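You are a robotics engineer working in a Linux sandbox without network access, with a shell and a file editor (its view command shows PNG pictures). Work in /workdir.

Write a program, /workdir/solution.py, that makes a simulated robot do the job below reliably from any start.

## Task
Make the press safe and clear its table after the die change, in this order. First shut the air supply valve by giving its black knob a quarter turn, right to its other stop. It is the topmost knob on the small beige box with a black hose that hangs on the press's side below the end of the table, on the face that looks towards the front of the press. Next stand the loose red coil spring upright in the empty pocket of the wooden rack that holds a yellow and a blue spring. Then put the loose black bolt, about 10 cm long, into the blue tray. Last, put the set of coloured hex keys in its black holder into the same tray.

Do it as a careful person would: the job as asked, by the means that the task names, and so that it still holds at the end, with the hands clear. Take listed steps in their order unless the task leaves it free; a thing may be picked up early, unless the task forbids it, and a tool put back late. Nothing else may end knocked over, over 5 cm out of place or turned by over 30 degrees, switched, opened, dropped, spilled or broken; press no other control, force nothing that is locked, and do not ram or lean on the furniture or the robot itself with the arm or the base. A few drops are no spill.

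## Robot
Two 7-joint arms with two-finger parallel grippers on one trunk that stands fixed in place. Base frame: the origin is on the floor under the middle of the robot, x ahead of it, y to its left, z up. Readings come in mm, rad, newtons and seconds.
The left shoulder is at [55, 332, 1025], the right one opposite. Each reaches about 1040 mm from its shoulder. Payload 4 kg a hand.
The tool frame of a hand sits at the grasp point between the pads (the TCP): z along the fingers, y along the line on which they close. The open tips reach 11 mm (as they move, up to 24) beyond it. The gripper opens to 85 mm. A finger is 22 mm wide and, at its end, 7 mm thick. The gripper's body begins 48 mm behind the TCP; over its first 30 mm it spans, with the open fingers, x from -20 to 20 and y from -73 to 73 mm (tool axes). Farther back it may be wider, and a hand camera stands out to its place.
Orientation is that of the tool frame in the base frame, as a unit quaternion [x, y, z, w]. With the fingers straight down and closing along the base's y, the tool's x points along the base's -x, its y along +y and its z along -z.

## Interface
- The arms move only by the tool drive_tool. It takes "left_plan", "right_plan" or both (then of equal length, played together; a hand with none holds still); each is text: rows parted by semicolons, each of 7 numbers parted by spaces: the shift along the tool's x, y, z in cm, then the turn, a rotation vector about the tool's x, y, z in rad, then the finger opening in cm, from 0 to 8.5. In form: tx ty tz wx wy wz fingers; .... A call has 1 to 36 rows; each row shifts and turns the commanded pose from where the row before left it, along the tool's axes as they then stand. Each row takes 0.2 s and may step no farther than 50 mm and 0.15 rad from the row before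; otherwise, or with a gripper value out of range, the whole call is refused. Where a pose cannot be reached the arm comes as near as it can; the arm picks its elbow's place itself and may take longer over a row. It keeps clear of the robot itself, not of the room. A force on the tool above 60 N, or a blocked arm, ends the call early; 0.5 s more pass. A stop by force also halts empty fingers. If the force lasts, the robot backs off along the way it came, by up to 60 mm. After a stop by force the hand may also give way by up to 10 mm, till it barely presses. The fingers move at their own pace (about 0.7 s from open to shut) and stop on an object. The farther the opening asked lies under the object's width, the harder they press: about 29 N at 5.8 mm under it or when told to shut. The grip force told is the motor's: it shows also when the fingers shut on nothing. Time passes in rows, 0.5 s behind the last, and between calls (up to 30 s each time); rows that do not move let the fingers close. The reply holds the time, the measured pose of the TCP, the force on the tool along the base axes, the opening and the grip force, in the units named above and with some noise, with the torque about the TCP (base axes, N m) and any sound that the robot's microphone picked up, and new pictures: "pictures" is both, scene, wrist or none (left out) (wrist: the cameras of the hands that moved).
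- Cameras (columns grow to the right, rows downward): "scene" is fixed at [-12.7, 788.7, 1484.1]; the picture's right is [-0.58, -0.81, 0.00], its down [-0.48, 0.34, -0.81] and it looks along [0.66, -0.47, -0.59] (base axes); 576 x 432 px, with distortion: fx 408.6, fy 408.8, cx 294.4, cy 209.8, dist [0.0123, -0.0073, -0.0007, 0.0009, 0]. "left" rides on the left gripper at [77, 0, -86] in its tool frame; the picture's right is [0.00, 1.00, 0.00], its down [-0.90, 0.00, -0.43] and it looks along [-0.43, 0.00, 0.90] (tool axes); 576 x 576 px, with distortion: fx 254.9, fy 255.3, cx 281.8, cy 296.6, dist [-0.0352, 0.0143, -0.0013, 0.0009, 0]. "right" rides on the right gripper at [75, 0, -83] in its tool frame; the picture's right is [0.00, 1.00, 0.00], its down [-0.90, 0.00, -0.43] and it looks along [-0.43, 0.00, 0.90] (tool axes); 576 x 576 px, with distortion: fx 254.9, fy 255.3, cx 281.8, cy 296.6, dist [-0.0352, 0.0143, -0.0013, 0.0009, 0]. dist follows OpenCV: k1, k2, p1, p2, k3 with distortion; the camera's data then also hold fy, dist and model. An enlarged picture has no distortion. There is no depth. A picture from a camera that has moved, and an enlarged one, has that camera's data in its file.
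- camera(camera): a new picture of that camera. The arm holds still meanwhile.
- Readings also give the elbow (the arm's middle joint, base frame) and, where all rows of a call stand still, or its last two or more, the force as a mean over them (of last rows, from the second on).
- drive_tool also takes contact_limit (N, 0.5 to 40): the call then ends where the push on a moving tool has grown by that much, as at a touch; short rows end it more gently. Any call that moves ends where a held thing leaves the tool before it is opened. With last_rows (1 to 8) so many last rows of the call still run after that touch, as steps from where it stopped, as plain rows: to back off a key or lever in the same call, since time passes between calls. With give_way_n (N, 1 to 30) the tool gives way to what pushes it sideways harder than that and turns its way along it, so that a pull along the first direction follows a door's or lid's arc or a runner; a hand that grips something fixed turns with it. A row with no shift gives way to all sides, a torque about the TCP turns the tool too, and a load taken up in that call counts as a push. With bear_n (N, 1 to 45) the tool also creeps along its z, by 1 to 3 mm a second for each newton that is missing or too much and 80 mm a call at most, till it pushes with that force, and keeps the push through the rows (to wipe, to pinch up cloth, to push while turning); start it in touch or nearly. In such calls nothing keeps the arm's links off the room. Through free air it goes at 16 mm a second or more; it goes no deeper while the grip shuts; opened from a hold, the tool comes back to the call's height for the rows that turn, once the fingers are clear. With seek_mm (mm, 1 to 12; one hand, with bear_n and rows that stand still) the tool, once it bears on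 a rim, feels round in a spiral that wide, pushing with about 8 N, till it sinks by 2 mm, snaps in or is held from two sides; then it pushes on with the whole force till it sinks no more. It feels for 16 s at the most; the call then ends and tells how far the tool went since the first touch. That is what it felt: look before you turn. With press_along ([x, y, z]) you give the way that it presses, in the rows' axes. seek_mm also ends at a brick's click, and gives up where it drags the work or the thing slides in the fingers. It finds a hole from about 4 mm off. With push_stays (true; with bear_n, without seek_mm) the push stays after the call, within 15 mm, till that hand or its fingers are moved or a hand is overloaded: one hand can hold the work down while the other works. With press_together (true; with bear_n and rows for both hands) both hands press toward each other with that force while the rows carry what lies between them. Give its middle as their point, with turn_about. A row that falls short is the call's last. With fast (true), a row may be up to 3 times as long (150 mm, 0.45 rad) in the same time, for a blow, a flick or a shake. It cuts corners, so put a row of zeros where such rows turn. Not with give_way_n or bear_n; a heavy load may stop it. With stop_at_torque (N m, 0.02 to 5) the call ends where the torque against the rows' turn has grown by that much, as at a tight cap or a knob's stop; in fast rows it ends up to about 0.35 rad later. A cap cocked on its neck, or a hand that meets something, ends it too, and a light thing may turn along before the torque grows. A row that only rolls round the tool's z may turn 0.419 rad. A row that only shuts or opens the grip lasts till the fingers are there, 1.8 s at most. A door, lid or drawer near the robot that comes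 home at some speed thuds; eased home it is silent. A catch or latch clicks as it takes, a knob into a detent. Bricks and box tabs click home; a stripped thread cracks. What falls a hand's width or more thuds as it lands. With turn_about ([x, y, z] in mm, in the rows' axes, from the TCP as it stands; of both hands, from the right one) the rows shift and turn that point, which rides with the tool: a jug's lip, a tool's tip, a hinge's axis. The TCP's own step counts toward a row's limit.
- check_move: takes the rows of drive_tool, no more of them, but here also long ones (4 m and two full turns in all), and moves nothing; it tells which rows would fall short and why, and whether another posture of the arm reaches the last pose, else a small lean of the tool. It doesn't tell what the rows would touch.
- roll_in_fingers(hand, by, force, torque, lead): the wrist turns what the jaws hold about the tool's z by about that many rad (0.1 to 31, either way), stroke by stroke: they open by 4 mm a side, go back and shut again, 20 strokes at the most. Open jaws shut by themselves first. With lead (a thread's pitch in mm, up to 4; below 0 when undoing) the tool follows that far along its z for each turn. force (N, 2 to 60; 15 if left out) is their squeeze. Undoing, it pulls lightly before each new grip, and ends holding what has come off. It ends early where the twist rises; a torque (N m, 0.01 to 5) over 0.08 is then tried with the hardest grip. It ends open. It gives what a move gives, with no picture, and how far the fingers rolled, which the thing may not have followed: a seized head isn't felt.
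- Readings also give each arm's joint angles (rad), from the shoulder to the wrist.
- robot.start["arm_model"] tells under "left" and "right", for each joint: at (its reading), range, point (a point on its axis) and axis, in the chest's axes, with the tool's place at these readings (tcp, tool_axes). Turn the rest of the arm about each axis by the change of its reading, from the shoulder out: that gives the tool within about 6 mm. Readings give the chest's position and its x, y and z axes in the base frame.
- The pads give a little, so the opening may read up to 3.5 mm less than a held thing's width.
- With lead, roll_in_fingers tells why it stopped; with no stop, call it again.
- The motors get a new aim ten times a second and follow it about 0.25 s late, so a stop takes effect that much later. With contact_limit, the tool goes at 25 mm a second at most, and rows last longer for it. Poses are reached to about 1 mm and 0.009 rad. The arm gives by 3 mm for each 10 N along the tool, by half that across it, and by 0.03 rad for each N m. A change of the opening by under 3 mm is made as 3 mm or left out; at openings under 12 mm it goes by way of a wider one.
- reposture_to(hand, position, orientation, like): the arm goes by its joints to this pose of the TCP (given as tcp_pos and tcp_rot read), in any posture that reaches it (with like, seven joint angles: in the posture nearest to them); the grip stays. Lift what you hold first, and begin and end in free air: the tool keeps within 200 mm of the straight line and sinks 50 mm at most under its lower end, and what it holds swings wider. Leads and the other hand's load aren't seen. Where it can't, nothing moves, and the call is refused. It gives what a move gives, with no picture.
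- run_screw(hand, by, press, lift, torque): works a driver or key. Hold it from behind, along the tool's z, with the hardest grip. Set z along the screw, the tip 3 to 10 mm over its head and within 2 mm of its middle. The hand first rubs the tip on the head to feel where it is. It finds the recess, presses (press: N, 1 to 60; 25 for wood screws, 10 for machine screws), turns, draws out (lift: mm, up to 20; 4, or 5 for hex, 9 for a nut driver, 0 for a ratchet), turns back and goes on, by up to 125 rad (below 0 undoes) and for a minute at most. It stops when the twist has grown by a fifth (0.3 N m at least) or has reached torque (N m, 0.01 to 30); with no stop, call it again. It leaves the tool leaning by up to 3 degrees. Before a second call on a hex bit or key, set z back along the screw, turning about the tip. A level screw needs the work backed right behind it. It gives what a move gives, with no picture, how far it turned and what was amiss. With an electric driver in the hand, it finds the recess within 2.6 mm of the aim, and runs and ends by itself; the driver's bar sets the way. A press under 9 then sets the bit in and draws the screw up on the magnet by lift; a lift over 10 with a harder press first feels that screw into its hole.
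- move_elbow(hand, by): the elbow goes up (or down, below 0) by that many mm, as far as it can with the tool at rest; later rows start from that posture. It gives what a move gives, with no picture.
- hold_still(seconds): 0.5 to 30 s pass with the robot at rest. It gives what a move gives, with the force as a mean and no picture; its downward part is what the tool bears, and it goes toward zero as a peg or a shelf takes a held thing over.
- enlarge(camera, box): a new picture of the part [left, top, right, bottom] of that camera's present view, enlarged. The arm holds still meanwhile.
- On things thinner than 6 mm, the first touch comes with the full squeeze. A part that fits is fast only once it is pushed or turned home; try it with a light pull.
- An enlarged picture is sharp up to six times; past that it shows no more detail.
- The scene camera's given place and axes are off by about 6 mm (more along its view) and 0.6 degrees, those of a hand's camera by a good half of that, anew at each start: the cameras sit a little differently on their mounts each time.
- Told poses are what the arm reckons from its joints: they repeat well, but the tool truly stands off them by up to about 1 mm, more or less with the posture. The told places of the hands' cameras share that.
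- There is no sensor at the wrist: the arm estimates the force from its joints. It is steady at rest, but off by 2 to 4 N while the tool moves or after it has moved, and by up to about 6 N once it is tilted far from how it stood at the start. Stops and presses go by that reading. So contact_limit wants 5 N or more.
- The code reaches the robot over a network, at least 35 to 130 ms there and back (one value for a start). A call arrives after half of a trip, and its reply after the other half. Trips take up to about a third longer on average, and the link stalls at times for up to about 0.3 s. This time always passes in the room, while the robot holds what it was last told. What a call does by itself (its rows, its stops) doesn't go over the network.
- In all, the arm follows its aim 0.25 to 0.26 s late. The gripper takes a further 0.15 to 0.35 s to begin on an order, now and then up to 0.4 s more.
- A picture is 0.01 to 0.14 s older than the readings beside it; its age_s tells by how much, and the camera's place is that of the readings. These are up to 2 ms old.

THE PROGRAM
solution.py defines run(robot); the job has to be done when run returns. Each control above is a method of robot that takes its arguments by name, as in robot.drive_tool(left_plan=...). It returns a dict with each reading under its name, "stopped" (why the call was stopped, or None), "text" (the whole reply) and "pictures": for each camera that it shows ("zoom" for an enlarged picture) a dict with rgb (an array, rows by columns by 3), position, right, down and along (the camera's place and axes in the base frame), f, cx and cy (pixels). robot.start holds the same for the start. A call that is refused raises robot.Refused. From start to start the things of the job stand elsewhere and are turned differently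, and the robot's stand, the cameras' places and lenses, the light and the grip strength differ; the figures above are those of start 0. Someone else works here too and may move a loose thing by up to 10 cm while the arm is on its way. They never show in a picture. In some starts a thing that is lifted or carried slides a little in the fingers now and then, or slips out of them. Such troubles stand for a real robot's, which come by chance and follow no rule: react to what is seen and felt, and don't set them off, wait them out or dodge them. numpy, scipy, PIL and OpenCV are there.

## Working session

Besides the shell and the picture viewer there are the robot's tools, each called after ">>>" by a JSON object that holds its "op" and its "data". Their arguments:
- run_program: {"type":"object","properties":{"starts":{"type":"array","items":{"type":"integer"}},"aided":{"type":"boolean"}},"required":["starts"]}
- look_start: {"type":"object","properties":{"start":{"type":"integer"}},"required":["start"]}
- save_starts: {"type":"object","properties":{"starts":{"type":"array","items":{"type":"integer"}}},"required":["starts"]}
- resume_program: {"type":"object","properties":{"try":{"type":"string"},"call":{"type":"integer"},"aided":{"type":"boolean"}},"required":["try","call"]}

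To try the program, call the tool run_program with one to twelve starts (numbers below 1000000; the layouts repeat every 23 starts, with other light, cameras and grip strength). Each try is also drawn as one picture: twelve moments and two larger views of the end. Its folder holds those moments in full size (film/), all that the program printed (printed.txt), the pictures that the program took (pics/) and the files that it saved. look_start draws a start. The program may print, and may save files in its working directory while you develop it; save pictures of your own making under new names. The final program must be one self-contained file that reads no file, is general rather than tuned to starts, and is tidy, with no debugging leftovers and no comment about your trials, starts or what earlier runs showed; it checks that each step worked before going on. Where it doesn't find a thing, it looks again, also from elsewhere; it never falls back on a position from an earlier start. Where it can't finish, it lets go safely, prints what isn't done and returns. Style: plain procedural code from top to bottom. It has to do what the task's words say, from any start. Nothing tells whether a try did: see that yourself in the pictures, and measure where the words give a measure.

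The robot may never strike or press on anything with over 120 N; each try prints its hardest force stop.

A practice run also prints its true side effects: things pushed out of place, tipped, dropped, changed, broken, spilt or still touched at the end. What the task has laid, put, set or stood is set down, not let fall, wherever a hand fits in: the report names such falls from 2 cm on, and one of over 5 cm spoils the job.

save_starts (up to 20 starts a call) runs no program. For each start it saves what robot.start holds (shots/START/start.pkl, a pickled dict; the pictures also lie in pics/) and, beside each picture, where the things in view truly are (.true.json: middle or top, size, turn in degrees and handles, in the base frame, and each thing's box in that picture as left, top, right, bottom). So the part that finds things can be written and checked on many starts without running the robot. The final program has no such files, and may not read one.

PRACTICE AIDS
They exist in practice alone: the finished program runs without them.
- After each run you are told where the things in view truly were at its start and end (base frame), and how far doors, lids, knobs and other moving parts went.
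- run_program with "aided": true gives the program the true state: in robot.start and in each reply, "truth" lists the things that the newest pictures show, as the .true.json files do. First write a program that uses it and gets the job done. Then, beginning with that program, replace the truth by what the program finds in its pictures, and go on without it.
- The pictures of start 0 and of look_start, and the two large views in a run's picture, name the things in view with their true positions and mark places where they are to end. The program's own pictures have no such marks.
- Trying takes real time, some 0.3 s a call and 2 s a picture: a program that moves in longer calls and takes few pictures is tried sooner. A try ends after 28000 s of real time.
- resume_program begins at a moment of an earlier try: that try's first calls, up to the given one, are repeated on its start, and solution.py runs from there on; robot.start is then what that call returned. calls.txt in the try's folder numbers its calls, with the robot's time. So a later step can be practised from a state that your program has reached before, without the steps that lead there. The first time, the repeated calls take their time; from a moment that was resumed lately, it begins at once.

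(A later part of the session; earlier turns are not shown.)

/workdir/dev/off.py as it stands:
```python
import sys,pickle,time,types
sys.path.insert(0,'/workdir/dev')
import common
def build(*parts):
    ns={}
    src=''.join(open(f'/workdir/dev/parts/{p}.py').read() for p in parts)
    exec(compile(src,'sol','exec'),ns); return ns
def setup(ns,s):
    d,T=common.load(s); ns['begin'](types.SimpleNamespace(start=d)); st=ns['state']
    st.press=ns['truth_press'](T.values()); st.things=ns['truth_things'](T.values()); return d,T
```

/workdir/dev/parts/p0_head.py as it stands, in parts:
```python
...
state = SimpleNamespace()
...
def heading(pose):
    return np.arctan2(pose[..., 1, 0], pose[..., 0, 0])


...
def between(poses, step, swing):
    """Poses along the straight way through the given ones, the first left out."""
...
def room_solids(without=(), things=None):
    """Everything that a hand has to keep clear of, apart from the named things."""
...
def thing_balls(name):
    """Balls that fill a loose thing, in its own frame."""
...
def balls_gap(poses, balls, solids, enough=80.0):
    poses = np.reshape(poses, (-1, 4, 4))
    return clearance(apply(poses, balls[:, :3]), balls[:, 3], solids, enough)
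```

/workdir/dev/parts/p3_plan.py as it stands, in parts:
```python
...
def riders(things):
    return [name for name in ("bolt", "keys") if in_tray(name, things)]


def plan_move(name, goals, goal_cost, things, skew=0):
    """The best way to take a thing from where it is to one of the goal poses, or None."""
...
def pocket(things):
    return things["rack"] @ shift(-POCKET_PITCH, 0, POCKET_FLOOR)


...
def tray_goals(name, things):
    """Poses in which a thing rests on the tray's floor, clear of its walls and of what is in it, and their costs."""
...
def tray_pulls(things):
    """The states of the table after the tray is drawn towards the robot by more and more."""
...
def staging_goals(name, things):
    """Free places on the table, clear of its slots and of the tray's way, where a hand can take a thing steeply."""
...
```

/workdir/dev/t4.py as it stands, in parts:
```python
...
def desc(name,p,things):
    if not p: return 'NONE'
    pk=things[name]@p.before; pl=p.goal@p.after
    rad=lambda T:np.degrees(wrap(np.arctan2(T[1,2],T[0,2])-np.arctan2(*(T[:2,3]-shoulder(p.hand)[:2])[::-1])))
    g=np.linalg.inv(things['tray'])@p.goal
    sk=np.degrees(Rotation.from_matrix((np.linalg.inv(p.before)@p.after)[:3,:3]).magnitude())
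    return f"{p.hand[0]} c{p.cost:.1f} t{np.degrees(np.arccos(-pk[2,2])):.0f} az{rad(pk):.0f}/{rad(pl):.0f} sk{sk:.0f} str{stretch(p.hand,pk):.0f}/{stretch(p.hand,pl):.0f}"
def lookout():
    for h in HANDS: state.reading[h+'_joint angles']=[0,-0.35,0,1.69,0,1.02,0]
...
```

```bash
cd /workdir/dev; cat > t6.py <<'EOF'
from t4 import *
for s in (16,):
    setup(ns,s); lookout(); th=state.things
    th['spring']=pocket(th)
    p=plan_move('bolt',*tray_goals('bolt',th),th); th['bolt']=p.goal; print(s,'bolt',desc('bolt',p,th),(np.linalg.inv(th['tray'])@p.goal)[:2,3],th['tray'][:2,3],np.degrees(heading(th['tray'])))
    g=staging_goals('keys',th); p=plan_move('keys',*g,th,10); th['keys']=p.goal
    solids = room_solids(("tray", "table", *riders(th)), th)
    for m in tray_pulls(th):
        p=plan_move('keys',*tray_goals('keys',m),m,10); q=plan_move('tray',m['tray'][None],np.zeros(1),th)
        print('  ',m['tray'][:2,3].round(),np.degrees(heading(m['tray'])).round(),balls_gap(between([th["tray"], m["tray"]], 20, 1), thing_balls("tray"), solids)[1:].min().round(),desc('keys',p,m),'|',desc('tray',q,th))
EOF
python3 t6.py
```

```text
16 bolt r c5.5 t50 az-4/-4 sk0 str693/693 [-24. -60.] [1004.  -53.] -48.00000000000001
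   [911. -53.] -48.0 80.0 NONE | NONE
   [911. -76.] -48.0 80.0 NONE | NONE
   [911. -67.] -77.0 80.0 NONE | NONE
   [856. -53.] -48.0 80.0 NONE | NONE
   [856. -90.] -48.0 80.0 NONE | NONE
   [856. -75.] -77.0 80.0 NONE | NONE
   [801. -53.] -48.0 80.0 r c5.6 t30 az-1/-19 sk0 str573/696 | NONE
   [ 801. -104.] -48.0 74.0 r c5.4 t30 az-1/-15 sk0 str573/677 | NONE
   [801. -83.] -77.0 80.0 r c5.6 t30 az-1/24 sk0 str573/692 | NONE
   [746. -53.] -48.0 71.0 r c5.5 t25 az-1/-20 sk0 str600/674 | NONE
   [ 746. -117.] -48.0 61.0 r c5.1 t20 az-1/-26 sk0 str628/679 | NONE
   [746. -92.] -77.0 70.0 r c5.5 t20 az-1/24 sk0 str628/688 | NONE
```

```bash
cd /workdir; ls; ls dev dev/parts runs; cat dev/parts/p0_head.py
```

```text
dev
pics
runs
shots
solution.py
start0
dev:
common.py
data.py
kin.py
m0.png
m1.png
m2.png
m3.png
mont.py
o1.txt
o2.txt
off.py
ortho.py
parts
summ.py
t.png
t1.py
t2.py
t3.py
t4.py
t5.py
t6.py
t7.py
t8.py
tile.py
v1.py
x1.py
x2.py
x3.py
x4.py
x5.py
x6.py
x7.py
x8.py
xlib.py

dev/parts:
dbg.py
p0_head.py
p1_motion.py
p3_plan.py

runs:
003_start8
004_start1
005_start1
006_start1
007_start1
008_start0
009_start1
009_start10
009_start11
009_start12
009_start2
009_start3
009_start4
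009_start5
009_start6
009_start7
009_start8
009_start9
010_start9
011_start1
011_start6
012_start1
012_start6
013_start1
"""Shut the press's air valve, rack the red spring, and put the bolt and the hex keys into the tray.

Lengths are in mm. A pose is a 4 x 4 matrix in the robot's base frame. The press frame has its origin on the floor
under the valve's knob, x along the table away from its end, and y towards the front of the press.
"""
from itertools import product
from types import SimpleNamespace

import cv2
import numpy as np
from scipy import ndimage, optimize
from scipy.spatial.transform import Rotation

HANDS = ("left", "right")
UPPER_ARM, FOREARM, WRIST_TO_TCP = 420.7, 314.4, 309.5
STRETCH = 729.0

TABLE_Z = 900.0
SLOTS = (229.0, 419.0, 609.0)
KNOB_Z = 533.0
RACK_SIZE = np.array([200.0, 82.0, 45.0])
POCKET_PITCH, POCKET_WIDTH, POCKET_FLOOR = 58.0, 44.0, 11.5
SPRING_RADIUS, SPRING_LENGTH = 19.5, 90.0
BOLT_RADIUS, BOLT_LENGTH, HEAD_WIDTH, HEAD_HEIGHT = 8.0, 100.0, 42.0, 18.0
KEYS_SIZE = np.array([105.0, 36.0, 28.0])
TRAY_SIZE = np.array([160.0, 220.0, 75.0])
TRAY_FLOOR = 4.0
RELEASE = 16.0
HOVER = 130.0
EASY = 7.5

# The press and what stands around it, as boxes (x0, x1, y0, y1, z0, z1) in the press frame.
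FURNITURE = {
    "table": (20, 2500, -640, 200, 750, 900),
    "bed": (62, 2500, -640, 132, 0, 750),
    "studs": (100, 2500, -640, 200, 660, 750),
    "bracket": (-30, 20, 115, 165, 770, 850),
    "valve box": (-45, 62, -110, 0, 330, 590),
    "transformer": (-430, -60, -680, -130, 0, 710),
    "column": (50, 280, -950, -640, 0, 2500),
    "gusset": (90, 240, -660, -410, 1410, 1610),
    "crown": (90, 2500, -1000, -40, 1605, 3000),
    "slide": (155, 2500, -640, -55, 1475, 1610),
    "switch panel": (-220, 95, -1000, -620, 1190, 1900),
    "clamp": (495, 700, -280, -220, 900, 975),
    "die": (650, 2500, -640, -85, 900, 2500),
    "step block": (401, 459, -114, -66, 900, 935),
    "control desk": (130, 600, 800, 960, 0, 730),
    "pedestal": (-750, -380, 380, 850, 0, 390),
    "conveyor": (-3000, -300, -2000, -1000, 0, 900),
}
# The robot's own beam, column and mast, in the base frame.
TRUNK = ((-220, 165, -465, 465, 660, 740), (-90, 90, -90, 90, 0, 660), (-170, -30, -70, 70, 740, 1700))

state = SimpleNamespace()


class Trouble(Exception):
    """A step could not be done."""


# ---------------------------------------------------------------- geometry

def make_pose(position=(0, 0, 0), rotation=np.eye(3)):
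    position, rotation = np.asarray(position, float), np.asarray(rotation, float)
    pose = np.zeros(np.broadcast_shapes(position.shape[:-1], rotation.shape[:-2]) + (4, 4))
    pose[..., :3, :3], pose[..., :3, 3], pose[..., 3, 3] = rotation, position, 1
    return pose


def turn(axis, angle):
    """The rotation matrices for angles (rad) about the axis x, y or z."""
    angle = np.asarray(angle, float)
    vectors = angle.reshape(-1, 1) * np.eye(3)["xyz".index(axis)]
    return Rotation.from_rotvec(vectors).as_matrix().reshape(angle.shape + (3, 3))


def spin(axis, angle):
    return make_pose(rotation=turn(axis, angle))


def shift(x=0.0, y=0.0, z=0.0):
    return make_pose(np.stack(np.broadcast_arrays(x, y, z), -1))


def apply(pose, points):
    return np.asarray(points, float) @ np.swapaxes(pose[..., :3, :3], -1, -2) + (
        pose[..., None, :3, 3] if pose.ndim > 2 else pose[:3, 3])


def unit(vector):
    return vector / np.linalg.norm(vector, axis=-1, keepdims=True)


def heading(pose):
    return np.arctan2(pose[..., 1, 0], pose[..., 0, 0])


def wrap(angle, period=2 * np.pi):
    return (angle + period / 2) % period - period / 2


def pointing(azimuth, tilt, roll=0.0):
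    """The tool's axes with the fingers tilted from straight down towards an azimuth; unrolled, the camera is on top."""
    return turn("z", azimuth) @ turn("y", np.pi - np.asarray(tilt)) @ turn("z", np.pi + np.asarray(roll))


def between(poses, step, swing):
    """Poses along the straight way through the given ones, the first left out."""
    way = []
    for a, b in zip(poses[:-1], poses[1:]):
        move, rotation = b[:3, 3] - a[:3, 3], Rotation.from_matrix(a[:3, :3].T @ b[:3, :3]).as_rotvec()
        count = max(1, int(np.ceil(max(np.linalg.norm(move) / step, np.linalg.norm(rotation) / swing))))
        share = np.arange(1, count + 1)[:, None] / count
        way.append(make_pose(a[:3, 3] + share * move, a[:3, :3] @ Rotation.from_rotvec(share * rotation).as_matrix()))
    return np.concatenate(way)


# ---------------------------------------------------------------- shapes and clearance

def box(frame, limits, rounding=0.0):
    """A solid: its pose, its half sizes and the radius of its upright edges."""
    low, high = np.array(limits, float).reshape(3, 2).T
    return frame @ make_pose((low + high) / 2), (high - low) / 2, rounding


def post(frame, radius, z0, z1):
    return box(frame, (-radius, radius, -radius, radius, z0, z1), radius)


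def thing_solids(name, pose):
    """The solids of a loose thing, whose frame lies at the middle of its underside."""
    if name == "spring":
        return [post(pose, SPRING_RADIUS, 0, SPRING_LENGTH)]
    if name == "bolt":
        h = HEAD_WIDTH / 2
        return [post(pose, BOLT_RADIUS, 0, BOLT_LENGTH), box(pose, (-h, h, -h, h, 0, HEAD_HEIGHT))]
    if name == "keys":
        x, y, z = KEYS_SIZE
        return [box(pose, (-x / 2, x / 2, -y / 2, y / 2, 0, z))]
    if name == "rack":
        x, y, z = RACK_SIZE / (2, 2, 1)
        springs = [pose @ shift(k * POCKET_PITCH, 0, POCKET_FLOOR) for k in (0, 1)]
        return [box(pose, (-x, x, -y, y, 0, z))] + [post(at, SPRING_RADIUS + 2, 0, SPRING_LENGTH) for at in springs]
    x, y, z = TRAY_SIZE / (2, 2, 1)
    return [box(pose, limits) for limits in (
        (-x, -x + 9, -y, y, 0, z), (x - 9, x, -y, y, 0, z), (-x, x, -y, -y + 9, 0, z), (-x, x, y - 9, y, 0, z),
        (-x, x, -y, y, 0, TRAY_FLOOR))]


def room_solids(without=(), things=None):
    """Everything that a hand has to keep clear of, apart from the named things."""
    solids = [box(state.press, limits) for name, limits in FURNITURE.items() if name not in without]
    solids += [box(np.eye(4), limits) for limits in TRUNK]
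    for name, pose in (state.things if things is None else things).items():
        if name not in without:
            solids += thing_solids(name, pose)
    return solids


def distance(points, solid):
    pose, half, rounding = solid
    x, y, z = np.moveaxis(np.abs((points - pose[:3, 3]) @ pose[:3, :3]) - half, -1, 0)
    x, y = x + rounding, y + rounding
    side = np.hypot(np.maximum(x, 0), np.maximum(y, 0)) + np.minimum(np.maximum(x, y), 0) - rounding
    return np.hypot(np.maximum(side, 0), np.maximum(z, 0)) + np.minimum(np.maximum(side, z), 0)


def clearance(centres, radii, solids, enough=80.0):
    """The least gap between each set of balls and the solids."""
    gaps = np.full(centres.shape[:-2], enough)
    middle = centres.mean(-2)
    extent = (np.linalg.norm(centres - middle[..., None, :], axis=-1) + radii).max(-1)
    for solid in solids:
        near = distance(middle, solid) - extent < gaps
        gaps[near] = np.minimum(gaps[near], (distance(centres[near], solid) - radii).min(-1))
    return gaps


def finger_tip(width):
    """How far the tips reach beyond the TCP at an opening."""
    return np.sqrt(57.15 ** 2 - (width / 2 - 5.1) ** 2) - 32.2


def hand_balls(width):
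    """Balls (x, y, z, radius) in the tool frame that fill the gripper with its camera."""
    inner, tip = width / 2, finger_tip(width)
    knuckle = np.array([np.interp(width, (0, 40, 85), (56, 62, 65)), np.interp(width, (0, 40, 85), (-68, -80, -92))])
    finger = [(x, inner + 3.5, tip - 3.5, 3.5) for x in (-8, 0, 8)]
    finger += [(x, inner + 6.5, tip - z, 6.5) for x in (-5, 5) for z in (13, 23, 33)]
    finger += [(x, inner + 8, tip - 45, 7) for x in (-13, 13)]
    finger += [(x, y, z, 8) for x in (-6, 6) for y, z in np.linspace((inner + 25, tip - 47), knuckle, 5)]
    finger += [(x, y, z, 7) for x in (-13, 13) for y, z in np.linspace((inner + 8, tip - 45), (13, -76), 4)[1:]]
    finger += [(0, 14, -68, 20), (0, 24, -84, 20)]
    balls = finger + [(x, -y, z, r) for x, y, z, r in finger]
    balls += [(x, y, -112, 14) for x, y in 25 * turn("z", np.arange(10) * np.pi / 5)[:, :2, 0]]
    balls += [(0, 0, z, 41) for z in (-135, -160, -190, -220)]
    balls += [(81, 0, -100, 22), (55, 0, -116, 9), (-44, 0, -97, 17), (-44, 0, -112, 17)]
    balls += [(x, y, -153, 15) for x in (45, 64) for y in (-34, -12, 12, 34)]
    return np.array(balls)


def thing_balls(name):
    """Balls that fill a loose thing, in its own frame."""
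    if name == "spring":
        return np.array([(0, 0, z, SPRING_RADIUS) for z in np.linspace(15, SPRING_LENGTH - 15, 5)]
                        + [(x, y, z, 5) for x, y in 14.5 * turn("z", np.arange(8) * np.pi / 4)[:, :2, 0]
                           for z in (5, SPRING_LENGTH - 5)])
    if name == "bolt":
        return np.array([(0, 0, z, BOLT_RADIUS) for z in np.linspace(20, BOLT_LENGTH - 9, 6)]
                        + [(x, y, 9, 9) for x, y in product((-14, 0, 14), repeat=2)])
    if name == "tray":
        x, y = TRAY_SIZE[:2] / 2 - 10
        rim = [(a, b) for a in np.linspace(-x, x, 9) for b in np.linspace(-y, y, 12) if abs(a) == x or abs(b) == y]
        return np.array([(a, b, z, r) for a, b in rim for z, r in ((25, 5), (65, 10))])
    return np.array([(x, y, z, 8) for x in np.linspace(-46, 46, 8) for y in (-11, 11) for z in (8, 20)])


def middle(name, pose):
    length = {"spring": SPRING_LENGTH, "bolt": BOLT_LENGTH, "keys": KEYS_SIZE[2], "tray": TRAY_SIZE[2], "rack": RACK_SIZE[2]}
    return pose[..., :3, 3] + pose[..., :3, 2] * length[name] / 2


def balls_gap(poses, balls, solids, enough=80.0):
    poses = np.reshape(poses, (-1, 4, 4))
    return clearance(apply(poses, balls[:, :3]), balls[:, 3], solids, enough)
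```

```bash
cd /workdir; cat dev/parts/p1_motion.py
```

```text
# ---------------------------------------------------------------- the arms' kinematics

def forward(hand, joints):
    """The tool poses, and the joints' points and axes, for rows of joint angles."""
    model = state.robot.start["arm_model"][hand]
    joints = np.atleast_2d(joints)
    frame = np.broadcast_to(state.chest, (len(joints), 4, 4))
    points, axes = [], []
    for point, axis, change in zip(np.array(model["point"]), unit(np.array(model["axis"])), (joints - model["at"]).T):
        points.append(frame[:, :3, :3] @ point + frame[:, :3, 3])
        axes.append(frame[:, :3, :3] @ axis)
        rotation = Rotation.from_rotvec(change[:, None] * axis).as_matrix()
        frame = frame @ make_pose(point - rotation @ point, rotation)
    tool = make_pose(model["tcp"], Rotation.from_matrix(np.transpose(model["tool_axes"])).as_matrix())
    return frame @ tool, np.stack(points, 1), np.stack(axes, 1)


def joint_range(hand):
    return np.array(state.robot.start["arm_model"][hand]["range"]).T


def shoulder(hand):
    points = state.robot.start["arm_model"][hand]["point"]
    return apply(state.chest, [points[0][0], points[0][1], points[1][2]])


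def stretch(hand, poses):
    """How far the wrist is from the shoulder."""
    return np.linalg.norm(poses[..., :3, 3] - WRIST_TO_TCP * poses[..., :3, 2] - shoulder(hand), axis=-1)


def converge(hand, joints, pose):
    """Move rows of joint angles to a pose by the least change. Gives the angles and what is left of the error."""
    low, high = joint_range(hand)
    for _ in range(12):
        tool, points, axes = forward(hand, joints)
        twist = Rotation.from_matrix(pose[:3, :3] @ np.swapaxes(tool[:, :3, :3], 1, 2)).as_rotvec()
        error = np.hstack([pose[:3, 3] - tool[:, :3, 3], 300 * twist])
        if np.abs(error).max() < 0.3:
            break
        slope = np.concatenate([np.cross(axes, tool[:, None, :3, 3] - points), 300 * axes], 2)
        change = (slope @ np.linalg.solve(np.swapaxes(slope, 1, 2) @ slope + 50 * np.eye(6), error[..., None]))[..., 0]
        joints = np.clip(joints + change / np.maximum(1, np.abs(change).max(1, keepdims=True) / 0.3), low, high)
    return joints, np.linalg.norm(error, axis=1)


def postures(hand, pose):
    """Joint angles that reach a pose, for several swings of the elbow and both bends of the wrist."""
    reach = pose[:3, 3] - WRIST_TO_TCP * pose[:3, 2] - shoulder(hand)
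    length, side = np.linalg.norm(reach), 1 if hand == "left" else -1
    if not 260 < length < UPPER_ARM + FOREARM - 2:
        return np.zeros((0, 7))
    along = reach / length
    across = unit(np.cross(along, (0, 0, 1)))
    bend = np.arccos((UPPER_ARM ** 2 + length ** 2 - FOREARM ** 2) / (2 * UPPER_ARM * length))
    found = []
    for swing in (0, -0.35, 0.35, -0.7, 0.7):
        upper = np.cos(bend) * along + np.sin(bend) * (np.cos(swing) * np.cross(across, along) + np.sin(swing) * across)
        fore = unit(reach - UPPER_ARM * upper)
        hinge = unit(np.cross(upper, fore))
        a = np.column_stack([np.cross(hinge, upper), hinge, upper])
        b = np.column_stack([np.cross(hinge, fore), hinge, fore]).T @ pose[:3, :3] * (-1, -1, 1)
        for lean, flip in product((1, -1), repeat=2):
            angles = [[np.arctan2(s * m[1, 2], s * m[0, 2]), s * np.arccos(np.clip(m[2, 2], -1, 1)),
                       np.arctan2(s * m[2, 1], -s * m[2, 0])] for m, s in ((a, lean), (b, flip))]
            found.append(np.r_[angles[0], np.arccos(upper @ fore), angles[1]] * (-side, 1, side, 1, side, 1, side))
    low, high = joint_range(hand)
    found = np.array([q for q in found if np.all((q > low) & (q < high)) and abs(q[0]) < 2.2]).reshape(-1, 7)
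    if not len(found):
        return found
    found, error = converge(hand, found, pose)
    return found[error < 1]


def follow(hand, joints, poses):
    """The joint angles on the straight way through the poses for each first posture, and the worst miss of each."""
    tracks, misses = [np.atleast_2d(joints)], 0
    for pose in between(poses, 40, 0.15):
        joints, error = converge(hand, tracks[-1], pose)
        tracks.append(joints)
        misses = np.maximum(misses, error)
    return np.stack(tracks, 1), misses


def arm_balls(points):
    """The centres and radii of balls that fill the links, given the joints' points."""
    upper = np.linspace(points[:, 1], points[:, 3], 7, axis=1)[:, 2:]
    fore = np.linspace(points[:, 3], points[:, 5], 6, axis=1)[:, 1:]
    wrist = (0.7 * points[:, 5] + 0.3 * points[:, 6])[:, None]
    return np.concatenate([upper, fore, wrist], 1), np.array([55, 55, 55, 58, 66, 58, 50, 50, 50, 56, 48.0])


def other_arm(hand):
    other = HANDS[1 - HANDS.index(hand)]
    tool, points, _ = forward(other, joints_of(other))
    centres, radii = arm_balls(points)
    solids = [post(make_pose(centre), radius, -radius, radius) for centre, radius in zip(centres[0], radii)]
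    return solids + [box(tool[0], (-60, 100, -76, 76, -260, 25)), post(make_pose(shoulder(other)), 65, -290, 65)]


def arm_gap(hand, joints, solids, balls=None):
    """The least gap to the solids for rows of joint angles: of the links, and of balls that ride with the tool."""
    tool, points, _ = forward(hand, joints)
    gaps = clearance(*arm_balls(points), solids)
    return gaps if balls is None else np.minimum(gaps, balls_gap(tool, balls, solids))


def best_posture(hand, poses, solids, joints=None):
    """A posture for the first pose from which the arm can follow them all with its links clear, or None."""
    joints = postures(hand, poses[0]) if joints is None else np.atleast_2d(joints)
    if not len(joints):
        return None
    tracks, misses = follow(hand, joints, poses)
    low, high = joint_range(hand)
    spare = np.minimum(tracks - low, high - tracks).min((1, 2))
    gaps = arm_gap(hand, tracks.reshape(-1, 7), solids).reshape(len(joints), -1).min(1)
    cost = (0.3 * np.linalg.norm(joints - joints_of(hand), axis=1) + np.abs(np.diff(tracks, axis=1)).max(2).sum(1)
            + 0.5 * np.abs(joints[:, 2]) - 6 * np.minimum(spare, 0.3) - gaps / 25)
    cost[(misses > 2) | (gaps < 12) | (spare < 0.03)] = np.inf
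    return joints[np.argmin(cost)] if np.isfinite(cost.min()) else None


def route(hand, goal, solids, balls):
    """Joint angles that lead from the present posture to the goal, bent round the solids, or None."""
    start, (low, high) = joints_of(hand), joint_range(hand)
    wanted = min(45, arm_gap(hand, [start, goal], solids, balls).min() - 3)
    best, shares = np.linspace(start, goal, 4), np.linspace(0, 1, 9)[1:, None]
    for spread in (0, 0.2, 0.5, 0.4, 0.3, 0.2, 0.6, 0.4, 0.3, 0.2, 0.1, 0.8, 0.5, 0.3, 0.2, 0.1):
        trials = np.repeat(best[None], 40 if spread else 1, 0)
        bends = state.random.normal(size=(len(trials) - 1, 1, 7)) + 0.6 * state.random.normal(size=trials[1:, 1:3].shape)
        trials[1:, 1:3] = np.clip(trials[1:, 1:3] + spread * bends, low + 0.05, high - 0.05)
        steps = np.diff(trials, axis=1)
        samples = trials[:, :-1, None] + shares * steps[:, :, None]
        gaps = arm_gap(hand, samples.reshape(-1, 7), solids, balls).reshape(len(trials), -1)
        lack = np.maximum(wanted - gaps, 0)
        choice = np.argmin(lack.sum(1) + 10 * np.linalg.norm(steps, axis=2).sum(1))
        best = trials[choice]
        if not lack[choice].any():
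            break
    if lack[choice].max() > wanted / 2 and lack[choice].max() > 2:
        return None
    return best if spread else best[[0, -1]]


# ---------------------------------------------------------------- moving

def call(control, **arguments):
    """Use a control of the robot and keep its readings."""
    reply = getattr(state.robot, control)(**arguments)
    state.reading.update({key: value for key, value in reply.items() if key.startswith(HANDS)})
    return reply


def tool_pose(hand):
    return make_pose(state.reading[hand + "_tcp_pos"], Rotation.from_quat(state.reading[hand + "_tcp_rot"]).as_matrix())


def joints_of(hand):
    return np.array(state.reading[hand + "_joint angles"], float)


def opening(hand):
    return state.reading[hand + "_width"]


def drive(hand, poses, width=None, step=40.0, swing=0.12, **options):
    """Move the tool straight through the poses, by so much a row. Gives the reason for an early stop, or None."""
    if width is not None:
        state.width[hand] = float(np.clip(width, 0, 85))
    way = np.concatenate([[tool_pose(hand)], between([tool_pose(hand), *poses], step, swing)])
    moves = np.linalg.inv(way[:-1]) @ way[1:]
    rows = np.column_stack([moves[:, :3, 3] / 10, Rotation.from_matrix(moves[:, :3, :3]).as_rotvec(),
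                            np.full(len(moves), state.width[hand] / 10)])
    for first in range(0, len(rows), 36):
        plan = "; ".join(" ".join(f"{value:.4f}" for value in row) for row in rows[first:first + 36])
        reply = call("drive_tool", **{hand + "_plan": plan}, **options)
        if reply["stopped"]:
            return reply["stopped"]
    return None


def set_fingers(hand, width):
    """Open or shut the fingers where the hand stands. Gives the opening that they come to."""
    drive(hand, [tool_pose(hand)], width)
    return opening(hand)


def travel(hand, goal, balls=None):
    """Take the arm through free air to a posture."""
    balls = hand_balls(opening(hand)) if balls is None else balls
    for _ in range(4):
        way = route(hand, goal, room_solids() + other_arm(hand), balls)
        if way is None:
            continue
        hops = [q for a, b in zip(way[:-1], way[1:])
                for q in np.linspace(a, b, 2 + int(np.abs((b - a) * (1.5, 1.5, 1, 1, 1, 1, 0.5)).max() / 0.9))[1:]]
        try:
            for joints, pose in zip(hops, forward(hand, hops)[0]):
                if call("reposture_to", hand=hand, position=pose[:3, 3].tolist(), like=joints.tolist(),
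                        orientation=Rotation.from_matrix(pose[:3, :3]).as_quat().tolist())["stopped"]:
                    raise Trouble(f"the {hand} arm was stopped on its way")
            return
        except state.robot.Refused:
            continue
    raise Trouble(f"the {hand} arm found no clear way")


def begin(robot):
    start = robot.start
    state.robot, state.random = robot, np.random.default_rng(0)
    state.reading = {key: value for key, value in start.items() if key.startswith(HANDS)}
    state.chest = make_pose(start["chest position"], np.transpose(start["chest axes"]))
    state.width = {hand: min(opening(hand), 85.0) for hand in HANDS}
    state.home = {hand: joints_of(hand) for hand in HANDS}
    state.things, state.busy = {}, None
```

```bash
cd /workdir; cat dev/parts/p3_plan.py; cat dev/parts/dbg.py
```

```text
# ---------------------------------------------------------------- planning a pick and a place

def grid(*axes):
    return [values.ravel() for values in np.meshgrid(*axes, indexing="ij")]


def stands(name, pose):
    """Whether a long thing stands on its end."""
    return abs(pose[2, 0 if name == "keys" else 2]) > 0.8


def footing(name, pose):
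    """The level frame under the middle of a thing; x runs along the thing where that lies."""
    balls = thing_balls(name)
    centres = apply(pose, balls[:, :3])
    along = pose[:3, 0 if (name == "keys") != stands(name, pose) else 2]
    return make_pose((*middle(name, pose)[:2], (centres[:, 2] - balls[:, 3]).min()), turn("z", np.arctan2(along[1], along[0])))


def grips(name, pose, skew):
    """Ways to take a thing: the tool's poses in the thing's frame before and after the fingers shut, their openings
    at those times, a cost, and a number that is the same for grips that hold the thing alike. The shutting fingers
    may turn a lying thing by up to skew."""
    frame, ends, askew = footing(name, pose), (0, np.pi), 0
    if name == "tray":
        side, along, tilt, roll = grid(np.arange(4), np.linspace(-1, 1, 7), np.radians(np.arange(-65, 66, 10)), ends)
        out, run = np.where(side % 2, TRAY_SIZE[0], TRAY_SIZE[1]) / 2, np.where(side % 2, TRAY_SIZE[1], TRAY_SIZE[0]) / 2
        width, frame = 3.0, pose
        spot = spin("z", side * np.pi / 2) @ shift(along * (run - 40), out - 2, TRAY_SIZE[2] - 6)
        cost, kinds = 0.5 * np.abs(along) + np.abs(tilt), np.arange(len(side))
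    elif stands(name, pose):
        azimuth, tilt, roll = grid(np.radians(np.arange(0, 360, 90 if name == "keys" else 10)),
                                   np.radians(np.arange(10, 71, 5)), [0])
        width = {"spring": 2 * SPRING_RADIUS, "bolt": 2 * BOLT_RADIUS, "keys": KEYS_SIZE[1]}[name]
        spot = spin("z", azimuth) @ shift(z=2 * (middle(name, pose)[2] - frame[2, 3]) - 20)
        cost, kinds = 0.5 * np.abs(tilt - 0.5), tilt
    else:
        leans = [0] if name == "keys" else np.radians((0, -15, 15, -28, 28))
        end, along, lean, askew, tilt, roll = grid(ends, (-32, -16, 0, 16), leans, np.radians(np.arange(-skew, skew + 1, 10)),
                                                   np.radians(np.arange(0, 66, 5)), ends)
        width = {"spring": 2 * SPRING_RADIUS, "bolt": 2 * BOLT_RADIUS, "keys": KEYS_SIZE[1 + (abs(pose[2, 1]) > 0.7)]}[name]
        axis = middle(name, pose)[2] - frame[2, 3]
        lift = np.maximum(4 + 12 * np.cos(tilt) + 11 * np.sin(tilt) - axis, 0) + 0.3 * width * np.abs(lean)
        spot = spin("z", end) @ shift(along, 0, axis) @ spin("x", lean) @ shift(z=lift)
        cost = 4 * askew ** 2 + np.abs(along) / 30 + 0.5 * tilt + 2 * np.abs(lean)
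        kinds = np.round(1000 * along + 100 * tilt + 100 * roll + 7 * lean + (name == "bolt") * end, 2)
    spot, pad = np.linalg.inv(pose) @ frame @ spot, shift(z=12 - finger_tip(width))
    return SimpleNamespace(before=spot @ make_pose(rotation=pointing(askew, tilt, roll)) @ pad,
                           after=spot @ make_pose(rotation=pointing(0, tilt, roll)) @ pad,
                           open=min(width + 28 + (skew > 10) * 22, 85), shut=width, cost=cost, kinds=kinds)


def backed(tools, length):
    """Tool poses on the way back from a grip, which runs between straight up and back along the fingers."""
    return make_pose(unit((0, 0, 1) - tools[..., :3, 2]) * length) @ tools


def tool_cost(hand, tools, widths, solids):
    """How awkward and how tight each tool pose is, with its way in; infinite where it is out of reach or touches."""
    cost = np.full(len(tools), np.inf)
    reach = stretch(hand, tools)
    outward = unit((tools[:, :3, 3] - shoulder(hand)) * (1, 1, 0))
    facing = np.sum(outward * (tools[:, :3, 2] + tools[:, :3, 0]), 1)
    rows = np.flatnonzero((reach < STRETCH) & (reach > 330) & (facing > -0.8) & (tools[:, 2, 2] < -0.2))
    gaps = np.full(len(tools), 20.0)
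    for width, back in [(width, 0) for width in widths] + [(widths[0], back) for back in (15, 35, 60, 90)]:
        gaps[rows] = np.minimum(gaps[rows], balls_gap(backed(tools[rows], back), hand_balls(width), solids, 20.0))
        rows = rows[gaps[rows] > 3]
    cost[rows] = (12 / gaps + np.maximum(reach - 690, 0) / 30 + 0.7 * (1.4 - facing))[rows]
    return cost


def pick_costs(name, hand, ways, things):
    """The cost of each grip on a thing where it is."""
    picks, solids = things[name] @ ways.before, room_solids((name, "table"), things) + thing_solids(name, things[name])
    cost = ways.cost + tool_cost(hand, picks, (ways.open,), solids)
    rows = np.flatnonzero(np.isfinite(cost))
    table = [box(state.press, FURNITURE["table"])]
    cost[rows[balls_gap(picks[rows], hand_balls(ways.shut), table) < 2]] = np.inf
    return cost


def load_balls(name, grip, width):
    """Balls in the tool frame that fill the hand and the thing that it holds."""
    load = thing_balls(name)
    load[:, :3] = apply(np.linalg.inv(grip), load[:, :3])
    return np.vstack([hand_balls(width), load])


def carry_way(hand, balls, pick, place, solids):
    """The lowest clear way for a loaded tool from its pose to above a place, or None."""
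    for rise in range(0, 170, 10):
        height = max(pick[2, 3], place[2, 3]) + rise
        way = [pick, shift(z=height - pick[2, 3]) @ pick, shift(z=height - place[2, 3]) @ place]
        if stretch(hand, np.array(way)).max() > STRETCH + 3:
            return None
        if balls_gap(between([way[1], *way[1:]], 12, 0.1), balls, solids, 25.0).min() > 18:
            return way
    return None


def riders(things):
    return [name for name in ("bolt", "keys") if in_tray(name, things)]


def plan_move(name, goals, goal_cost, things, skew=0):
    """The best way to take a thing from where it is to one of the goal poses, or None."""
    if not len(goals):
        return None
    ways, best = grips(name, things[name], skew), None
    others = room_solids((name, "table", *(riders(things) if name == "tray" else ())), things)
    for hand in HANDS:
        picks, cost = things[name] @ ways.before, pick_costs(name, hand, ways, things) + 0.3 * (hand != state.busy)
        order = np.argsort(cost)[:np.isfinite(cost).sum()]
        for index in order[np.sort(np.unique(ways.kinds[order], return_index=True)[1])][:40]:
            if best and cost[index] + goal_cost.min() + 0.6 > best.cost:
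                break
            places = goals @ ways.after[index]
            total = cost[index] + goal_cost + tool_cost(hand, places, (ways.shut + RELEASE, ways.shut), others)
            for choice in np.argsort(total)[:3]:
                if not np.isfinite(total[choice]) or best and total[choice] >= best.cost - 0.1:
                    break
                way = [picks[index]] if name == "tray" else carry_way(
                    hand, load_balls(name, ways.after[index], ways.shut), picks[index], places[choice], room_solids((name,), things))
                if way is None:
                    continue
                poses = [backed(picks[index], HOVER), *way, places[choice], backed(places[choice], 90)]
                joints = best_posture(hand, poses, room_solids((name,), things))
                if joints is not None:
                    best = SimpleNamespace(name=name, hand=hand, before=ways.before[index], after=ways.after[index],
                                           open=ways.open, shut=ways.shut, goal=goals[choice], joints=joints, cost=total[choice])
                    break
    return best


def pocket(things):
    return things["rack"] @ shift(-POCKET_PITCH, 0, POCKET_FLOOR)


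def pocket_goals(things):
    """The poses in which the spring stands in the free pocket, on either end, and their costs."""
    goals = pocket(things) @ spin("z", np.radians(np.arange(0, 360, 5)))
    goals = np.concatenate([goals, goals @ shift(z=SPRING_LENGTH) @ spin("x", np.pi)])
    return goals, np.zeros(len(goals))


def tray_goals(name, things):
    """Poses in which a thing rests on the tray's floor, clear of its walls and of what is in it, and their costs."""
    x, y, yaw = grid(np.arange(-48, 49, 12), np.arange(-75, 76, 15), np.radians(np.arange(0, 360, 10)))
    rest = np.linalg.inv(footing(name, things[name])) @ things[name]
    goals = things["tray"] @ make_pose(np.column_stack([x, y, 0 * x + TRAY_FLOOR]), turn("z", yaw)) @ rest
    solids = thing_solids("tray", things["tray"])[:4]
    solids += [solid for other in ("bolt", "keys") if other != name for solid in thing_solids(other, things[other])]
    gaps = balls_gap(goals, thing_balls(name), solids, 25.0)
    cost = 20 / np.maximum(gaps, 1)
    if name == "bolt":
        cost += (75 - np.abs(y)) / 10 + (48 - np.abs(x)) / 60
    return goals[gaps > 7], cost[gaps > 7]


def tray_pulls(things):
    """The states of the table after the tray is drawn towards the robot by more and more."""
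    tray = things["tray"]
    room = apply(np.linalg.inv(state.press), tray[:3, 3])[0] - FURNITURE["table"][0] - 100
    straighten = np.clip(wrap(np.pi / 2 - heading(tray), np.pi), -0.5, 0.5)
    for pull, (side, angle) in product(np.arange(room % 55 + 55, room + 1, 55), ((0, 0), (-0.25, 0), (-0.15, straighten))):
        move = make_pose(state.press[:3, :3] @ (-pull, side * pull, 0)) @ tray @ spin("z", angle) @ np.linalg.inv(tray)
        yield {name: move @ pose if name in ("tray", *riders(things)) else pose for name, pose in things.items()}


def staging_goals(name, things):
    """Free places on the table, clear of its slots and of the tray's way, where a hand can take a thing steeply."""
    x, y, yaw = grid(np.arange(90, 340, 25), np.arange(-220, -70, 25), np.radians(np.arange(0, 360, 15)))
    frames = state.press @ make_pose(np.column_stack([x, y, 0 * x + TABLE_Z]), turn("z", yaw))
    goals = frames @ np.linalg.inv(footing(name, things[name])) @ things[name]
    solids = room_solids((name, "table"), things)
    solids += [solid for pulled in list(tray_pulls(things))[::2] for solid in thing_solids("tray", pulled["tray"])]
    slots = [box(state.press, (x - 5, x + 5, -640, 200, 800, 1000)) for x in (15, *SLOTS)]
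    gaps = balls_gap(goals, thing_balls(name), solids + slots, 50.0)
    moved = np.linalg.norm(goals - things[name], axis=(1, 2)) > 30
    cost = np.min([tool_cost(hand, frames @ make_pose((0, 0, 30), pointing(end, tilt)), (64,), solids) + 3 * tilt
                   for hand, end, tilt in product(HANDS, (0, np.pi), (0.25, 0.45, 0.6))], 0) + 20 / np.maximum(gaps, 1)
    good = (gaps > 12) & moved & np.isfinite(cost)
    return goals[good], cost[good]


def plan_tray_pull(name, things):
    """A move of the tray towards the robot after which a hand can set a thing down in it, or None."""
    solids = room_solids(("tray", "table", *riders(things)), things)
    for pulled in tray_pulls(things):
        if balls_gap(between([things["tray"], pulled["tray"]], 20, 1), thing_balls("tray"), solids)[1:].min() < 4:
            continue
        onward = plan_move(name, *tray_goals(name, pulled), pulled, 10)
        plan = onward and onward.cost < EASY and plan_move("tray", pulled["tray"][None], np.zeros(1), things)
        if plan:
            return plan
    return None


def plan_drag(things):
    """A slide of the keys under lightly pressing fingertips to where a hand can take them, or None. With the fingers
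    shut they are only drawn along; under two tips spread along their top they can be turned as well."""
    pose, frame = things["keys"], footing("keys", things["keys"])
    others, ways = room_solids(("keys", "table"), things), grips("keys", pose, 30)
    top = 2 * (middle("keys", pose)[2] - frame[2, 3])
    holds = []
    for width, alongs, azimuths in ((0, (-30, 0, 30), np.arange(0, 360, 15)), (64, (0,), (90, 270))):
        along, azimuth, tilt = grid(alongs, np.radians(azimuths), np.radians(np.arange(20, 73, 4)))
        tools = frame @ shift(along, 0, top) @ make_pose(rotation=pointing(azimuth, tilt)) @ shift(11, 0, -finger_tip(width))
        holds += [(hand, width, tools, tool_cost(hand, tools, (width,), others) + tilt + np.abs(along) / 30) for hand in HANDS]
    best, start = None, np.linalg.inv(state.press) @ frame
    for back, side, angle in product((0, 35, 70, 105), (-50, 0, 50, 100, 150), np.radians((0, -20, 20, -40, 40))):
        share, length = np.linspace(0, 1, 8), np.hypot(back, side)
        track = shift(-back * share, side * share) @ start @ spin("z", angle * share)
        astride = np.abs(track[:, 0, 3, None] - SLOTS).min(1) < 26 - 50 * np.abs(track[:, 0, 0])
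        moves = state.press @ track @ np.linalg.inv(frame)
        if length < 30 + 55 * abs(angle) or astride[1:].any() or track[-1, 0, 3] < 90:
            continue
        if np.any(balls_gap(moves[1:] @ pose, thing_balls("keys"), others) < np.minimum(2 * np.arange(1, 8), 6)):
            continue
        gain = min(pick_costs("keys", hand, ways, {**things, "keys": moves[-1] @ pose}).min() for hand in HANDS)
        gain = min(gain, 12 + np.hypot(*(track[-1, :2, 3] - (270, -130))) / 20) + length / 150 + abs(angle)
        for hand, width, tools, cost in holds:
            rows = np.flatnonzero(gain + cost < (best.cost if best else np.inf))
            if angle and not width or not len(rows):
                continue
            total = gain + cost[rows] + np.max([tool_cost(hand, move @ tools[rows], (width,), others) for move in moves[[2, 4, 7]]], 0)
            if total.min() < (best.cost if best else np.inf):
                way = moves @ tools[rows[np.argmin(total)]]
                joints = best_posture(hand, [backed(way[0], HOVER), *way, backed(way[-1], 90)], others)
                if joints is not None:
                    best = SimpleNamespace(name="keys", hand=hand, before=np.linalg.inv(pose) @ way[0], after=None,
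                                           open=width, goal=moves[-1] @ pose, joints=joints, cost=total.min())
    return best


def in_tray(name, things):
    """Whether the middle of a thing lies within the tray's walls and below its rim."""
    place = apply(np.linalg.inv(things["tray"]), middle(name, things[name]))
    return bool(np.all(np.abs(place) < TRAY_SIZE / (2, 2, 1) - (12, 12, 0)))




# ---- development only
import json, time, pickle
np.set_printoptions(precision=2, suppress=True, linewidth=200)
NAMES={'die spring':'spring','short slot bolt':'bolt','parts tray':'tray','hex key set':'keys'}
def truth_things(truth):
    out={}
    for t in truth:
        if t['name'] in NAMES and NAMES[t['name']] not in out and 'foot_top_z' in t:
            c=np.array(t['centre'],float); c[2]=t['foot_top_z'][0]
            out[NAMES[t['name']]]=make_pose(c,turn('z',np.radians(t['yaw'])))
        if t['name']=='free spring pocket':
            out['rack']=make_pose(t['top'],turn('z',np.radians(t['yaw']-90)))@shift(POCKET_PITCH,0,-11)
    return out
def truth_press(truth):
    pk=[t for t in truth if t['name']=='free spring pocket'][0]
    R=turn('z',np.radians(pk['yaw']-90))
    return make_pose(np.array(pk['top'])-R@np.array([138.6,-310,911]),R)
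_call=call
LOG=[]
def call(control,**a):
    try:
        r=_call(control,**a)
    except state.robot.Refused as e:
        print('   REFUSED',control,e); raise
    if 'truth' in r: state.truth=r['truth']
    state.ncall=getattr(state,'ncall',0)+1
    if r.get('pictures'):
        LOG.append(dict(call=state.ncall,tag=getattr(state,'tag',''),truth=r.get('truth'),reading=dict(state.reading),time=r.get('time_s'),
             pictures={k:{a:b for a,b in v.items() if a!='rgb'} for k,v in r['pictures'].items()}))
        pickle.dump(LOG,open('log.pkl','wb'))
    if control=='reposture_to' and r['stopped']: print('   STOP',r['stopped'],tool_pose(a['hand'])[:3,3],a['position'])
    if control in('drive_tool','reposture_to') and getattr(state,'verbose',True):
        h=a.get('hand') or ('left' if 'left_plan' in a else 'right')
        if control=='drive_tool' or r['stopped']:
            p=apply(np.linalg.inv(state.press),tool_pose(h)[:3,3]) if hasattr(state,'press') else tool_pose(h)[:3,3]
            print(f"  [{state.ncall}] {r['time_s']:.1f} {control[:5]} {h[0]} {p.round(1)} w{opening(h)} g{r[h+'_gripper_force']} F{r[h+'_wrist_force']}",r['stopped'] or '',r.get('sound','') or '')
    return r
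```

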